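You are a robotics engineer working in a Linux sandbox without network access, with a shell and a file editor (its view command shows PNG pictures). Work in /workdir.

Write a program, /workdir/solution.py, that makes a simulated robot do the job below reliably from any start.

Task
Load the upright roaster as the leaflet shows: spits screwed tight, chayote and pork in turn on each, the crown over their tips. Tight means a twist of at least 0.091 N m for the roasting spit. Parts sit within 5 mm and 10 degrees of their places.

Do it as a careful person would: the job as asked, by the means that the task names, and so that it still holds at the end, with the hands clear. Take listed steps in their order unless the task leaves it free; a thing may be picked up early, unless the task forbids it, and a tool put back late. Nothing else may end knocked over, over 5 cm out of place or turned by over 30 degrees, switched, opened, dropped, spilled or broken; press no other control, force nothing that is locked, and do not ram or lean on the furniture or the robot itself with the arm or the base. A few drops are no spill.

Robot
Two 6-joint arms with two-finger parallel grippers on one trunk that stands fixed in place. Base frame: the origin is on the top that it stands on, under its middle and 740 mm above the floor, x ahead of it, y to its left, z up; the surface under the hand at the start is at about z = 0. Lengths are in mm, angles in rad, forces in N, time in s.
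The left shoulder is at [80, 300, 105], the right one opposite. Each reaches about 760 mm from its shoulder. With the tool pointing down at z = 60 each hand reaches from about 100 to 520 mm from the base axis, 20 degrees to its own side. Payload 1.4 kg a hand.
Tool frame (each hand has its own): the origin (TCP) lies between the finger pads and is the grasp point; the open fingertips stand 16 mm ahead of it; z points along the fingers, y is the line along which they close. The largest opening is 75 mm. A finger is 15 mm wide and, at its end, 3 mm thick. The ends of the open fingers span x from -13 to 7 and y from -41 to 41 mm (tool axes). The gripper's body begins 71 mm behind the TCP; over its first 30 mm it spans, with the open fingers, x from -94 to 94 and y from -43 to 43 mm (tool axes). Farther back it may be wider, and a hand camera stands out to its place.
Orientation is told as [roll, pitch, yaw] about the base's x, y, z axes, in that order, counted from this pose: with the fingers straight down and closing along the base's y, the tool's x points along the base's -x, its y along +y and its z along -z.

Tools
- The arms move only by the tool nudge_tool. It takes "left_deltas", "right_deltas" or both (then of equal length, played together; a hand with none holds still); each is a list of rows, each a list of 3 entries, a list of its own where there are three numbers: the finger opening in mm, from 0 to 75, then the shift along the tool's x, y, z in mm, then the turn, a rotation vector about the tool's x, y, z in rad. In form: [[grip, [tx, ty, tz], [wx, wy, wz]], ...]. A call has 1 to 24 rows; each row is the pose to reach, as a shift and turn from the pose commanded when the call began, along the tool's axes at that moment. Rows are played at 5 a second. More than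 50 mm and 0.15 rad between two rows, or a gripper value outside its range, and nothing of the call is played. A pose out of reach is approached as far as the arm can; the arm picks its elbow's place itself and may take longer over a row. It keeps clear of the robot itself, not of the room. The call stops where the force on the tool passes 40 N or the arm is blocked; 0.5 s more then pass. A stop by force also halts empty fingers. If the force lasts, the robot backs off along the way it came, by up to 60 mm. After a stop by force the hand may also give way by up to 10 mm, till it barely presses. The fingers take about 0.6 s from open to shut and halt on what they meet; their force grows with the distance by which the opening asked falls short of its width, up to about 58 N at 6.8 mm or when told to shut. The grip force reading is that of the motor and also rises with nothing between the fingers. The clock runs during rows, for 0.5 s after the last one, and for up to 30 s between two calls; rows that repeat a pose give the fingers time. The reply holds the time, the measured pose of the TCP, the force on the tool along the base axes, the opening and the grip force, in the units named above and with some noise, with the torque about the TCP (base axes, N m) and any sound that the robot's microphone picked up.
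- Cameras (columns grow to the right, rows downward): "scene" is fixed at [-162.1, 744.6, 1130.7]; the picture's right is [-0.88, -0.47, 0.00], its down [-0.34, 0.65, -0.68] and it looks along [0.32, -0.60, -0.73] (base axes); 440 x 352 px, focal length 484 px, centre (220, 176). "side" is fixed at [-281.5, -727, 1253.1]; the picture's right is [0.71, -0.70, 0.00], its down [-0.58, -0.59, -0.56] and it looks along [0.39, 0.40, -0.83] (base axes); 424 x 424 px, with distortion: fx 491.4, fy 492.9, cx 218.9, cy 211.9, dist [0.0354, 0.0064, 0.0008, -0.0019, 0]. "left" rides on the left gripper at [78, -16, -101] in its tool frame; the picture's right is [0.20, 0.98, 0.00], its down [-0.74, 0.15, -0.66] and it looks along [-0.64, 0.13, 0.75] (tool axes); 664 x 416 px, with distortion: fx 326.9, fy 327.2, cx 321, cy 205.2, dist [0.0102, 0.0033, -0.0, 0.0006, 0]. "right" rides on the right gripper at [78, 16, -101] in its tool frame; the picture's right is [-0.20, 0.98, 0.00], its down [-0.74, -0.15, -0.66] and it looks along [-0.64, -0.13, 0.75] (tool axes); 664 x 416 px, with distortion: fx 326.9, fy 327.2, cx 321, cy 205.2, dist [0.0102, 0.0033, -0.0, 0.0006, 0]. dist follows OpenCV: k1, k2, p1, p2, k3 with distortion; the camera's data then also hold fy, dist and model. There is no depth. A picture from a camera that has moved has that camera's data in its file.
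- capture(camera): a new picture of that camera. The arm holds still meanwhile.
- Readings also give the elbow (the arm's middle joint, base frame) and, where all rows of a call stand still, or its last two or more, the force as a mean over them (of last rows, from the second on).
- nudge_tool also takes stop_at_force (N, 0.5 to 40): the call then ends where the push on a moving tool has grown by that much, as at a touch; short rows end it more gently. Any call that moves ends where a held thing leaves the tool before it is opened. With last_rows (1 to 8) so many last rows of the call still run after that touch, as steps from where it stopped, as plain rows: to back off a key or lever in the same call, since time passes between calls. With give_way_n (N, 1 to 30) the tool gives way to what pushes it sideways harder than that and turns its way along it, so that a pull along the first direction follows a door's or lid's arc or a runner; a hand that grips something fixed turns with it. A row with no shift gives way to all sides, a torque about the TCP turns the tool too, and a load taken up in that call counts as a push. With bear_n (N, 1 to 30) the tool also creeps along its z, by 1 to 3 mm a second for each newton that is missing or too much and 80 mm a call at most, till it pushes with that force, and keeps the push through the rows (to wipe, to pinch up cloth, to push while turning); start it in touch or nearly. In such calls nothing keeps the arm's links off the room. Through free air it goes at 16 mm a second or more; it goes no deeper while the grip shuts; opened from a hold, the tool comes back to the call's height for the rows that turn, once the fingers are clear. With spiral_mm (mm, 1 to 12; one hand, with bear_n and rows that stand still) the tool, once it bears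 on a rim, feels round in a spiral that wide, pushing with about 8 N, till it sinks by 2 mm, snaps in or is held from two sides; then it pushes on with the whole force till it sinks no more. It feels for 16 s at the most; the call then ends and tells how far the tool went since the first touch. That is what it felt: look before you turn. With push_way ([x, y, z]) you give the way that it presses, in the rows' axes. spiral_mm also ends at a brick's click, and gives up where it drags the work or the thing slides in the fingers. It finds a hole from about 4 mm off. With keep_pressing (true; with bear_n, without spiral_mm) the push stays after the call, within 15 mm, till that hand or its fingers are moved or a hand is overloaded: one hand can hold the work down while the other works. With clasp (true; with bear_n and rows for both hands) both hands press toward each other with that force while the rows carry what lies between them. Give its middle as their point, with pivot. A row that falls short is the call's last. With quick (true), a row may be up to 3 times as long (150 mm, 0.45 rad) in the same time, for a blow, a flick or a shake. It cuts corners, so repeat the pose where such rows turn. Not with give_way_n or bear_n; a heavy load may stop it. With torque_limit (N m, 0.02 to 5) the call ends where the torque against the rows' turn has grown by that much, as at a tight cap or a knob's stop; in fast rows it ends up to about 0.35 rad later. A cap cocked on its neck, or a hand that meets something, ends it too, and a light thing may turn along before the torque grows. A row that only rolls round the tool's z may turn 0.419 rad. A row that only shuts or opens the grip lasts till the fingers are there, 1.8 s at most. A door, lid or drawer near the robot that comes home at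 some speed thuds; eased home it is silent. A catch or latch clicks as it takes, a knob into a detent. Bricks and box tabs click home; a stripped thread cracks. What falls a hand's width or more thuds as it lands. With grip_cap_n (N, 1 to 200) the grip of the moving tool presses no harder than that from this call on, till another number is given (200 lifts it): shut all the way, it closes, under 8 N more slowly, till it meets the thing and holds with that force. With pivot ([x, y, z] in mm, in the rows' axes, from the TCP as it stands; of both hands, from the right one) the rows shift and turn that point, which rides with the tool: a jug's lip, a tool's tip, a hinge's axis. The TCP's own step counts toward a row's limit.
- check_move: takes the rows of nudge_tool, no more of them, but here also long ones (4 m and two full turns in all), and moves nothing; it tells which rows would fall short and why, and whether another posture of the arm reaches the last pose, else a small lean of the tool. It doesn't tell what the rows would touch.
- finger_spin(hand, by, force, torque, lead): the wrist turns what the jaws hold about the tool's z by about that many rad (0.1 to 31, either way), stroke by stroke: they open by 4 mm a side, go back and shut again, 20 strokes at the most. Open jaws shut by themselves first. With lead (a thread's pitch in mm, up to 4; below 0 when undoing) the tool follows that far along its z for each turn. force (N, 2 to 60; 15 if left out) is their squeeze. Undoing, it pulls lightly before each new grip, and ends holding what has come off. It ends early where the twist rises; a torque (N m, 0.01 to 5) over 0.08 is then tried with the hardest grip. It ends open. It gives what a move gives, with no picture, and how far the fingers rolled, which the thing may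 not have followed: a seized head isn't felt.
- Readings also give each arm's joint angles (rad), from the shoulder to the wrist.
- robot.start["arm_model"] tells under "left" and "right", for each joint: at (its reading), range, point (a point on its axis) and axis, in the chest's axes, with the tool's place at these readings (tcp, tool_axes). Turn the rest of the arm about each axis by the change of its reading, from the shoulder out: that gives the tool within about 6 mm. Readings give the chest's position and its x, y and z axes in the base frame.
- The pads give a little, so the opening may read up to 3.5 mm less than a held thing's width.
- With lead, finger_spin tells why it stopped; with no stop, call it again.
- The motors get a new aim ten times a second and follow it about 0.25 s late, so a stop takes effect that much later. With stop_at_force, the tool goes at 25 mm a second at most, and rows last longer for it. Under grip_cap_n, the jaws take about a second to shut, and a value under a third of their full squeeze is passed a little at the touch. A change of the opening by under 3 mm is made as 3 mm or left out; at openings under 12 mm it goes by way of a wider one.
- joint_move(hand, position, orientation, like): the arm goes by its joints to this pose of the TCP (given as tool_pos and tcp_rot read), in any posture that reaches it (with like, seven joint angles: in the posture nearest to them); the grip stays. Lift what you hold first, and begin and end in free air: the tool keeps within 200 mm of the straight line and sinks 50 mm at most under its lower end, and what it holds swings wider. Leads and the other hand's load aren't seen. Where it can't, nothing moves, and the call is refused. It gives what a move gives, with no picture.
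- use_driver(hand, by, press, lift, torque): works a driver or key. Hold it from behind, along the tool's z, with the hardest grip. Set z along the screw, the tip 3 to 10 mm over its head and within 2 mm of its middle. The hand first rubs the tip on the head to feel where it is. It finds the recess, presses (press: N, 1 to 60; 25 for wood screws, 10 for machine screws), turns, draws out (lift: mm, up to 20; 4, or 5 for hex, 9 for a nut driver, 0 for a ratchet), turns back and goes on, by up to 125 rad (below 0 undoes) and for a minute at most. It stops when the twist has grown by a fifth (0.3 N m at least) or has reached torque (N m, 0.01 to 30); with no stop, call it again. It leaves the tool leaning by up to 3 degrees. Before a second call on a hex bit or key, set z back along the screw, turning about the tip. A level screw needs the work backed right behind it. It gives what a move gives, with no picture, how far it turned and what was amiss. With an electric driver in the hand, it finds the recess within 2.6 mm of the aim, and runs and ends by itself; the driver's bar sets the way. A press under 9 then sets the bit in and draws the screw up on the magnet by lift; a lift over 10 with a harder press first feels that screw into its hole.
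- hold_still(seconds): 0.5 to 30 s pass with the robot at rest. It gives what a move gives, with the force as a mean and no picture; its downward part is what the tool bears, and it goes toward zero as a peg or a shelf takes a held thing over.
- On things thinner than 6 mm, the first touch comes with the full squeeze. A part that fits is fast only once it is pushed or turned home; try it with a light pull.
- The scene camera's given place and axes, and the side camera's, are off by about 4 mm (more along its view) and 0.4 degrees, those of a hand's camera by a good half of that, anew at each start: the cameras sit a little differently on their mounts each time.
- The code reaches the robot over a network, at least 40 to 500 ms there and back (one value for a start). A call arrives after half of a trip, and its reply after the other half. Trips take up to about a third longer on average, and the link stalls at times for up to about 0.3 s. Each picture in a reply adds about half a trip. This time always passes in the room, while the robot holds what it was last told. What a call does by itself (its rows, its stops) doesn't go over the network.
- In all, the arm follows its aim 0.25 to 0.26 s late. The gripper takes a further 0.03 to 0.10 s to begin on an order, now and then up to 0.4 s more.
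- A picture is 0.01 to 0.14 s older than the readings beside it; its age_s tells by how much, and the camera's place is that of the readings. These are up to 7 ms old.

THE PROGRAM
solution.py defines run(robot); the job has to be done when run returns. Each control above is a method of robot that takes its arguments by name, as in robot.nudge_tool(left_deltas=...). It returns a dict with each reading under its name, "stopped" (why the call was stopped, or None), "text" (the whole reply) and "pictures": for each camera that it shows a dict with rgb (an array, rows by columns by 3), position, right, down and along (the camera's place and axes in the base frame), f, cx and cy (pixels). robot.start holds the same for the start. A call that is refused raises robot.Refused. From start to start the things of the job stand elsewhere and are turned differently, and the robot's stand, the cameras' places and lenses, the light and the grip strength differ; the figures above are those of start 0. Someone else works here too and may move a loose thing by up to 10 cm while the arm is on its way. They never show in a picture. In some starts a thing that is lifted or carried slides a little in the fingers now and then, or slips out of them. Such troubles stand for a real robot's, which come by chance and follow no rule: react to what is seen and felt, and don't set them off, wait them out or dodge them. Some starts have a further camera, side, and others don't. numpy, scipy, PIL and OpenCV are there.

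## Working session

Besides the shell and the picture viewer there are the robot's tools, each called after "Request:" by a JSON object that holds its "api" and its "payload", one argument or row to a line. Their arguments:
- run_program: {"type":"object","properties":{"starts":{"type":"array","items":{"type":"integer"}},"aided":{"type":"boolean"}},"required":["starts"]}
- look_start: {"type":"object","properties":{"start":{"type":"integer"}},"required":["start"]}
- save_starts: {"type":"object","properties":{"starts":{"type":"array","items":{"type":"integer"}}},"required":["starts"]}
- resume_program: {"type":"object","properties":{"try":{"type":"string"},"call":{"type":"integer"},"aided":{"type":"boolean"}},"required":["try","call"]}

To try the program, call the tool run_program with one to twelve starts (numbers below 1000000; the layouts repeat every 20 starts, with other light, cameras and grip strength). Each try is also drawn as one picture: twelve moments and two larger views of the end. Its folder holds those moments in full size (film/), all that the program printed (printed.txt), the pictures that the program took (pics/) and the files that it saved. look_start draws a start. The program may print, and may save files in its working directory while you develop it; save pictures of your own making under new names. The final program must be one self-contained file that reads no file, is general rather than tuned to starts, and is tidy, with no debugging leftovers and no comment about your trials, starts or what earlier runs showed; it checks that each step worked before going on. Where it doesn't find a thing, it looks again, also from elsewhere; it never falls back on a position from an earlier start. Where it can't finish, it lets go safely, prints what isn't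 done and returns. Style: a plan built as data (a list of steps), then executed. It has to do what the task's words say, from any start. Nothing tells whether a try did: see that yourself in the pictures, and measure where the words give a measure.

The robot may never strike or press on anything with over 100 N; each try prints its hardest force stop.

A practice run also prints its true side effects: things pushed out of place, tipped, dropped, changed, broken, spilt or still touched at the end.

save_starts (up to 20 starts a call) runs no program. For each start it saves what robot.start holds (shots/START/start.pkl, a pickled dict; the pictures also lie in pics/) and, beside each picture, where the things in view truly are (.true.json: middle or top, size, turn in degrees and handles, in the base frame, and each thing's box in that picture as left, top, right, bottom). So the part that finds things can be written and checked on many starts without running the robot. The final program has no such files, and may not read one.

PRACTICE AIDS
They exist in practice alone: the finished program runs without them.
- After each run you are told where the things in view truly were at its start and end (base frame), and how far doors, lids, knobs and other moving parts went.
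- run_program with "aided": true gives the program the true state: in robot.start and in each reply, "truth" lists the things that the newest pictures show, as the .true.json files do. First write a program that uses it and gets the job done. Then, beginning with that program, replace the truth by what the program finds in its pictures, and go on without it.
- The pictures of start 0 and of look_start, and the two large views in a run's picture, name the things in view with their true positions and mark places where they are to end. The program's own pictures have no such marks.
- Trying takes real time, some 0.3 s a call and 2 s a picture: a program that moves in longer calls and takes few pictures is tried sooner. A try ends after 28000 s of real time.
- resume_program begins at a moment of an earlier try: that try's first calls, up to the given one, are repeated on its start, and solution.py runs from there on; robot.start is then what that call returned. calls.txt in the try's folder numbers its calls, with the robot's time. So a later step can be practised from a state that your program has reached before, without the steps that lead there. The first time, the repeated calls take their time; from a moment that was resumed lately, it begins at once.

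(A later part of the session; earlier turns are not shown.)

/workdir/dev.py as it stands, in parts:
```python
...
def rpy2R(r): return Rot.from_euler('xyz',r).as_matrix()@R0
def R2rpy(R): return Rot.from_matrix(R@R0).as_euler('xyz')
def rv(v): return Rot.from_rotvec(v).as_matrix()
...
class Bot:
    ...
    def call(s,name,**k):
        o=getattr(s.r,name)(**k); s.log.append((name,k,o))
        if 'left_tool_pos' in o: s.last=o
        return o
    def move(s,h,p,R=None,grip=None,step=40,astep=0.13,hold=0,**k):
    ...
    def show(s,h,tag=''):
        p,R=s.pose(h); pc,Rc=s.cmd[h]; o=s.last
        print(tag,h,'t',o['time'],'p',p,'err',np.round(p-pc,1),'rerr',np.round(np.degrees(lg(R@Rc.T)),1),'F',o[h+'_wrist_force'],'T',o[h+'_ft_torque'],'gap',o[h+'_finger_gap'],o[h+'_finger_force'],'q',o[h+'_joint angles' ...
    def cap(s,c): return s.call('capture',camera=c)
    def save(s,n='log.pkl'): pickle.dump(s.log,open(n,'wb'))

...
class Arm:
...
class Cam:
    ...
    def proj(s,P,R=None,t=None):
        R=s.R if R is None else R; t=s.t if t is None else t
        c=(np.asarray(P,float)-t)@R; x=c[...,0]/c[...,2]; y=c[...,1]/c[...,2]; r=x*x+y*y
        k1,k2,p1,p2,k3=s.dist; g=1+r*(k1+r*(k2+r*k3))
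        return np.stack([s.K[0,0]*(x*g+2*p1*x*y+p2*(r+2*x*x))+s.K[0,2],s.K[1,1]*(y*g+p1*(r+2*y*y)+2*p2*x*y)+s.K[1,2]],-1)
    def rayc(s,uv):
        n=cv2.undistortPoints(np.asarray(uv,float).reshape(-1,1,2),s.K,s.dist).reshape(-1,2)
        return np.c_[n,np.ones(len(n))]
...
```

View /workdir/v/a.png

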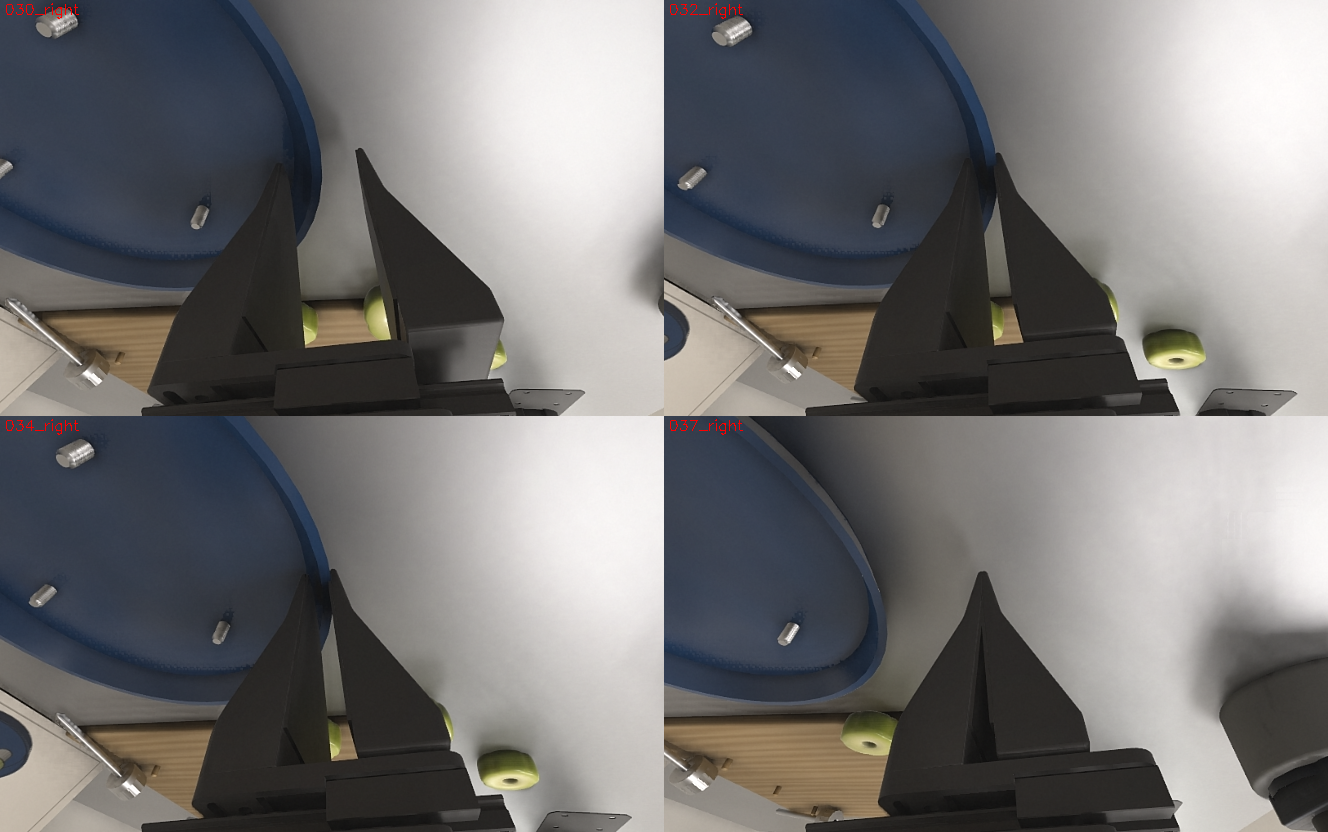

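```bash
cd /workdir
cat > solution.py <<'E'
import sys,os
sys.path.insert(0,'/workdir')
from dev import *
np.set_printoptions(precision=2,suppress=True,linewidth=170)
def run(robot):
    b=Bot(robot); h='right'
    def jm(h,p,r):
        b.call('joint_move',hand=h,position=list(map(float,p)),orientation=list(map(float,r))); b.cmd[h]=(np.array(p,float),rpy2R(r))
    try:
        for h,sg in(('left',1),('right',-1)):
            jm(h,[420,300*sg,300],[0,-1.2,0])
            for g in (75,55,40,20,6,0):
                b.move(h,b.cmd[h][0],grip=g,hold=3); b.cap(h)
        jm('right',[300,-200,190],[0,0,0]); b.move('right',b.cmd['right'][0],grip=75,hold=3)
        jm('left',[300,50,200],R2rpy(rv([0,0,-1.57])@rpy2R([0,-1.2,0]))); b.move('left',b.cmd['left'][0],grip=75,hold=3); b.cap('left')
        b.move('right',[300,-150,190],rpy2R([0,0,1.0])); b.cap('left')
        b.move('right',[300,-150,190],rpy2R([0,0,-1.0])); b.cap('left')
        jm('left',[300,300,150],[0,0,0])
        h='right'
        jm(h,[275,-151,100],[0,0,0.5]); b.move(h,b.cmd[h][0],grip=0,hold=3)
        b.move(h,[275,-151,40],hold=2); b.move(h,[275,-151,27],hold=2)
        for x in range(265,170,-10):
            b.move(h,[x,-151,27],step=5); b.show(h)
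        b.move(h,[190,-151,27]); b.move(h,[190,-151,100])
    finally:
        b.save()
E
```

```text
(no output)
```

Request:
{"api": "run_program", "payload": {
  "starts": [0]
}}

```text
start 0: the program crashed; ended at 26 s after 27 calls; force stops 0; side effects: none; picture: runs/006_start0/film.png
truly, at the start (base frame, mm): roaster foot middle [337.0, -151.0, 11.0], turned -86.0 degrees; chayote round middle [229.0, 289.0, 16.0], turned 97.0 degrees; pork round middle [230.0, -384.0, 19.0], turned -176.0 degrees; chayote round middle [292.0, 259.0, 19.0], turned -178.0 degrees; pork round middle [348.0, -377.0, 19.0], turned -114.0 degrees; chayote round middle [185.0, 215.0, 15.0], turned 36.0 degrees; pork round middle [296.0, -528.0, 19.0], turned 178.0 degrees; chayote round middle [289.0, 1.0, 19.0], turned -79.0 degrees; pork round middle [324.0, -440.0, 19.0], turned -90.0 degrees; chayote round middle [214.0, -7.0, 16.0], turned -135.0 degrees; pork round middle [174.0, -543.0, 9.0], turned 22.0 degrees; chayote round middle [150.0, 80.0, 9.0], turned 163.0 degrees; pork round middle [355.0, -530.0, 19.0], turned 178.0 degrees; roaster crown middle [474.0, -480.0, 25.0], turned -126.0 degrees; roasting spit middle [357.0, 283.0, 14.0], turned -21.0 degrees; roasting spit middle [495.0, 244.0, 19.0], turned 88.0 degrees
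truly, at the end (base frame, mm): roaster foot middle [337.0, -151.0, 11.0], turned -86.0 degrees; chayote round middle [229.0, 289.0, 16.0], turned 97.0 degrees; pork round middle [230.0, -384.0, 19.0], turned -176.0 degrees; chayote round middle [292.0, 259.0, 19.0], turned -178.0 degrees; pork round middle [348.0, -377.0, 19.0], turned -114.0 degrees; chayote round middle [185.0, 215.0, 15.0], turned 36.0 degrees; pork round middle [296.0, -528.0, 19.0], turned 178.0 degrees; chayote round middle [289.0, 1.0, 19.0], turned -79.0 degrees; pork round middle [324.0, -440.0, 19.0], turned -90.0 degrees; chayote round middle [214.0, -7.0, 16.0], turned -135.0 degrees; pork round middle [174.0, -543.0, 9.0], turned 22.0 degrees; chayote round middle [150.0, 80.0, 9.0], turned 163.0 degrees; pork round middle [355.0, -530.0, 19.0], turned 178.0 degrees; roaster crown middle [474.0, -480.0, 25.0], turned -126.0 degrees; roasting spit middle [357.0, 283.0, 14.0], turned -21.0 degrees; roasting spit middle [495.0, 244.0, 19.0], turned 88.0 degrees
Traceback (most recent call last):
  File "solution.py", line 14, in run
    jm('right',[300,-200,190],[0,0,0]); b.move('right',b.cmd['right'][0],grip=75,hold=3)
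    ~~^^^^^^^^^^^^^^^^^^^^^^^^^^^^^^^^
  File "solution.py", line 8, in jm
    b.call('joint_move',hand=h,position=list(map(float,p)),orientation=list(map(float,r))); b.cmd[h]=(np.array(p,float),rpy2R(r))
    ~~~~~~^^^^^^^^^^^^^^^^^^^^^^^^^^^^^^^^^^^^^^^^^^^^^^^^^^^^^^^^^^^^^^^^^^^^^^^^^^^^^^^^
  File "/workdir/dev.py", line 15, in call
    o=getattr(s.r,name)(**k); s.log.append((name,k,o))
Refused: it found no way there; nothing moved
```

```bash
cd /workdir; P=runs/006_start0/pics; ls $P | grep png | tr '\n' ' '; python3 - <<'E'
import cv2,numpy as np,glob
fs=sorted(glob.glob('/workdir/runs/006_start0/pics/*_right.png'))[1:]
ims=[cv2.convertScaleAbs(cv2.imread(f),alpha=1.6) for f in fs]
a=np.vstack([np.hstack(ims[:3]),np.hstack(ims[3:6])])
z=cv2.resize(ims[0][120:270,170:502],None,fx=6,fy=6,interpolation=cv2.INTER_CUBIC)
cv2.imwrite('/workdir/v/a.png',np.vstack([a,z]))
E
```

```text
000_left.png 000_right.png 000_scene.png 000_side.png 003_left.png 005_left.png 008_left.png 010_left.png 013_left.png 015_left.png 018_right.png 021_right.png 023_right.png 026_right.png 028_right.png 030_right.png 
```

View /workdir/v/a.png

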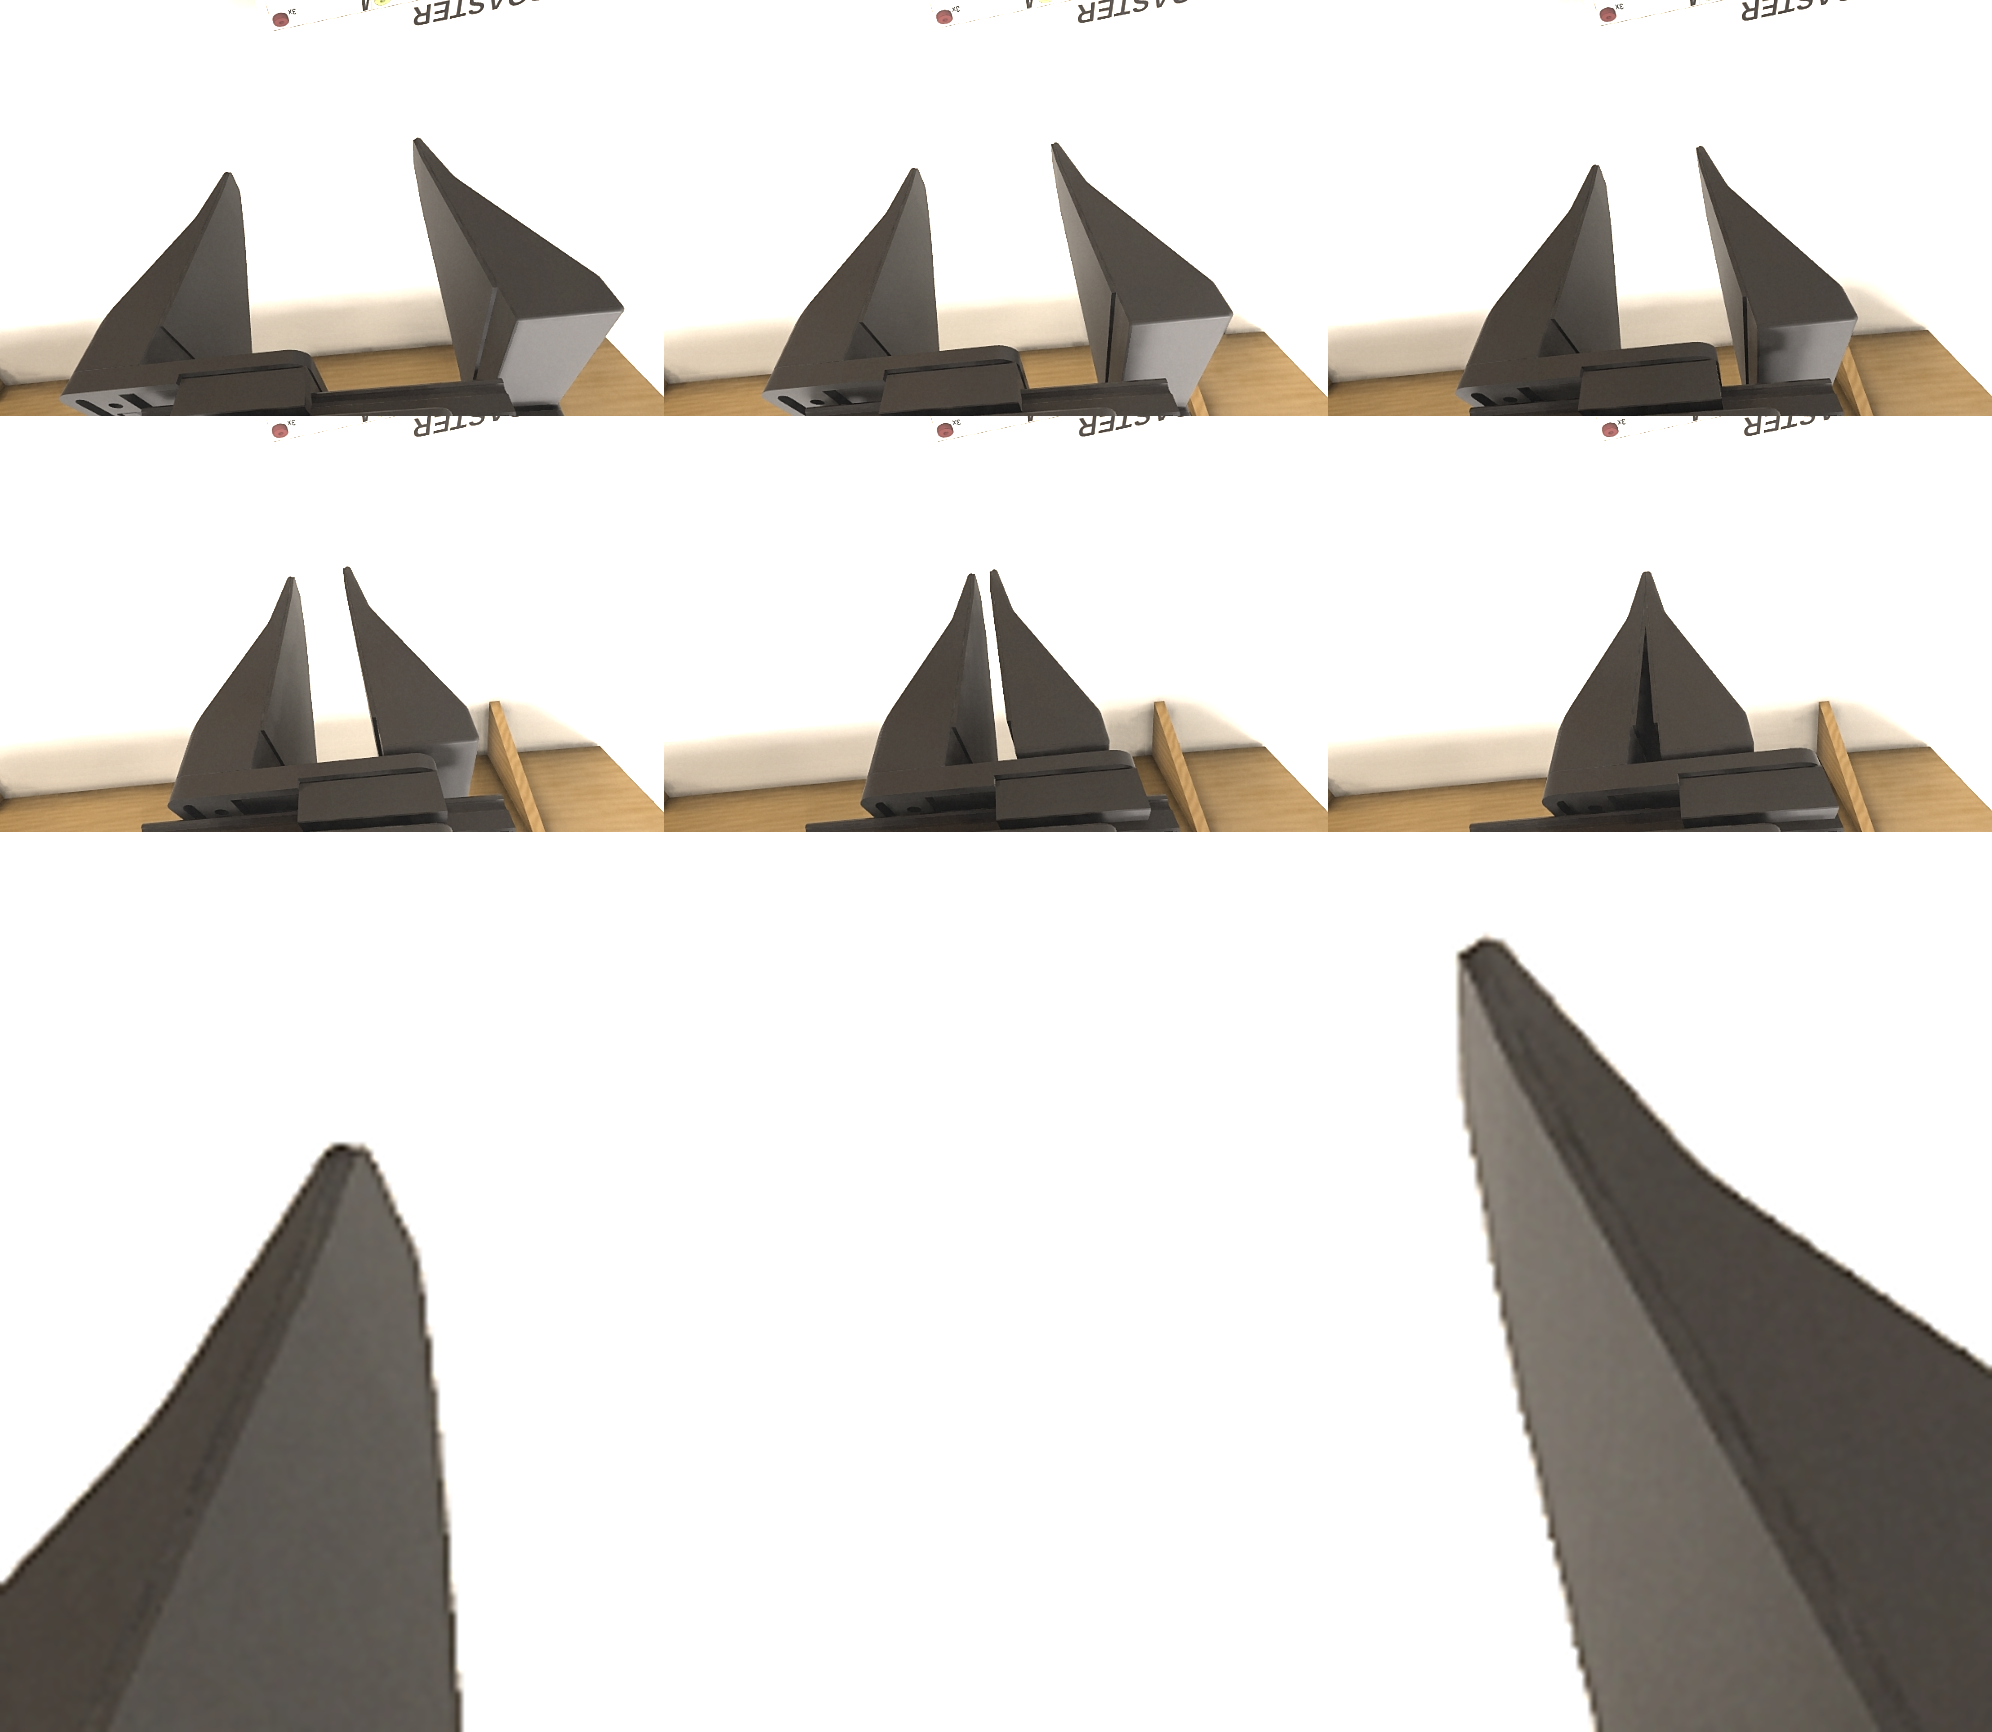

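```bash
cd /workdir; cat > fing.py <<'E'
from dev import *
np.set_printoptions(precision=2,suppress=True,linewidth=170)
st=pickle.load(open('shots/0/start.pkl','rb'))
def toolcam(st,h):
    A=Arm(st['arm_model'][h],st['chest position']); c=Cam(st['pictures'][h]); c.t=A.R.T@(c.t-A.tcp); c.R=A.R.T@c.R; return c
c=toolcam(st,'right'); print(c.t,c.R.T)
def tri(obs,sg):
    M=[];b=[]
    for g,uv in obs:
        d=c.rayc([uv])[0]@c.R.T; d/=np.linalg.norm(d); P=np.eye(3)-np.outer(d,d); M.append(P); b.append(P@(c.t-[0,sg*g/2,0]))
    return np.linalg.lstsq(np.vstack(M),np.concatenate(b),rcond=None)[0]
for n,sg,o in [('tipA',-1,[(74.9,(227.5,172.3)),(6,(307.5,157.5))]),('tipB',1,[(74.9,(417,138)),(6,(329.5,153.5))]),('kinkA',-1,[(74.9,(196,218)),(0,(300,202))]),('kinkB',1,[(74.9,(454,176)),(0,(337,196))]),
  ('o2A',-1,[(74.9,(105,318)),(0,(236,301))]),('o2B',1,[(74.9,(598,276)),(0,(418,297))]),('o3A',-1,[(74.9,(63,395)),(0,(214,386))]),('o3B',1,[(74.9,(623,309)),(20,(478,324))]),('innerA',-1,[(74.9,(239.5,190)),(20,(300,180))]),
  ('slotB',1,[(74.9,(495,287)),(20,(375,300))]),('slotA',-1,[(74.9,(162,326)),(20,(261,314))]),('bar',-1,[(74.9,(310,353)),(20,(437,343))]),('cornB',1,[(74.9,(517,320)),(40,(430,325))])]:
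    print(n,tri(o,sg))
for h in('left','right'):
  out=[]
  for s in range(20):
    st=pickle.load(open(f'shots/{s}/start.pkl','rb')); c=toolcam(st,h); g=c.rgb.max(2).astype(float)
    r=[]
    for sg in(-1,1):
        u,v=c.proj([0,sg*38,16]).astype(int); w=g[v-25:v+25,u-25:u+25]; m=(w<.5*(np.median(w[:12])+np.percentile(w[35:],10)))
        n,lab=cv2.connectedComponents(m.astype(np.uint8)); m=lab==np.bincount(lab[-3:][m[-3:]],minlength=2).argmax()
        ys,xs=np.nonzero(m); k=ys<=ys.min()+1; r+=[xs[k].mean()+u-25,ys.min()-.5+v-25]
    d=c.rayc(np.reshape(r,(2,2)))@c.R.T; P=c.t+d*((16-c.t[2])/d[:,2])[:,None]
    out.append(np.r_[P[:,:2].ravel(),c.t,c.K[0,0],c.K[0,2],c.K[1,2]])
  out=np.array(out); print(h,np.median(out,0),1.48*np.median(abs(out-np.median(out,0)),0)); print(out[:8,:4].T)
E
python3 fing.py
```

```text
[  77.72   15.66 -100.2 ] [[-0.2   0.98 -0.  ]
 [-0.74 -0.15 -0.66]
 [-0.64 -0.13  0.76]]
tipA [ 8.03 -1.31 12.32]
tipB [ 8.04  1.74 12.56]
kinkA [  9.72  -5.61 -16.73]
kinkB [  9.57   6.94 -16.35]
o2A [  9.99 -20.65 -52.91]
o2B [  9.47  24.23 -57.14]
o3A [  7.82 -22.62 -71.54]
o3B [  7.93  25.07 -64.11]
innerA [-2.58 -0.17 12.98]
slotB [  7.38   4.41 -55.55]
slotA [  6.87  -4.61 -55.46]
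bar [  6.96  35.95 -66.82]
cornB [  8.18   5.31 -63.96]
left [   6.3   -40.1     6.08   38.33   78.22  -16.22 -100.02  326.9   321.    205.2 ] [1.16 1.76 0.99 1.9  0.22 0.15 0.15 0.   0.   0.  ]
[[  8.1    4.97   7.43   5.7    5.73   6.72   4.33   6.01]
 [-40.34 -38.88 -41.26 -43.45 -41.19 -39.68 -41.54 -39.73]
 [  7.97   4.47   7.21   5.89   5.71   6.73   4.91   6.11]
 [ 36.8   39.36  35.82  35.72  38.16  39.12  36.78  37.62]]
right [   6.46  -39.04    6.61   39.8    78.24   16.31 -100.3   326.9   321.    205.2 ] [0.99 1.95 1.13 1.23 0.46 0.62 0.07 0.   0.   0.  ]
[[  6.     7.1    6.51   5.86   7.56   3.98   7.54   5.76]
 [-40.4  -38.72 -40.28 -37.51 -36.19 -38.39 -38.78 -37.77]
 [  6.49   7.89   6.37   6.58   7.64   4.24   7.43   6.27]
 [ 40.25  37.18  38.95  42.64  41.23  40.34  39.31  41.12]]
```

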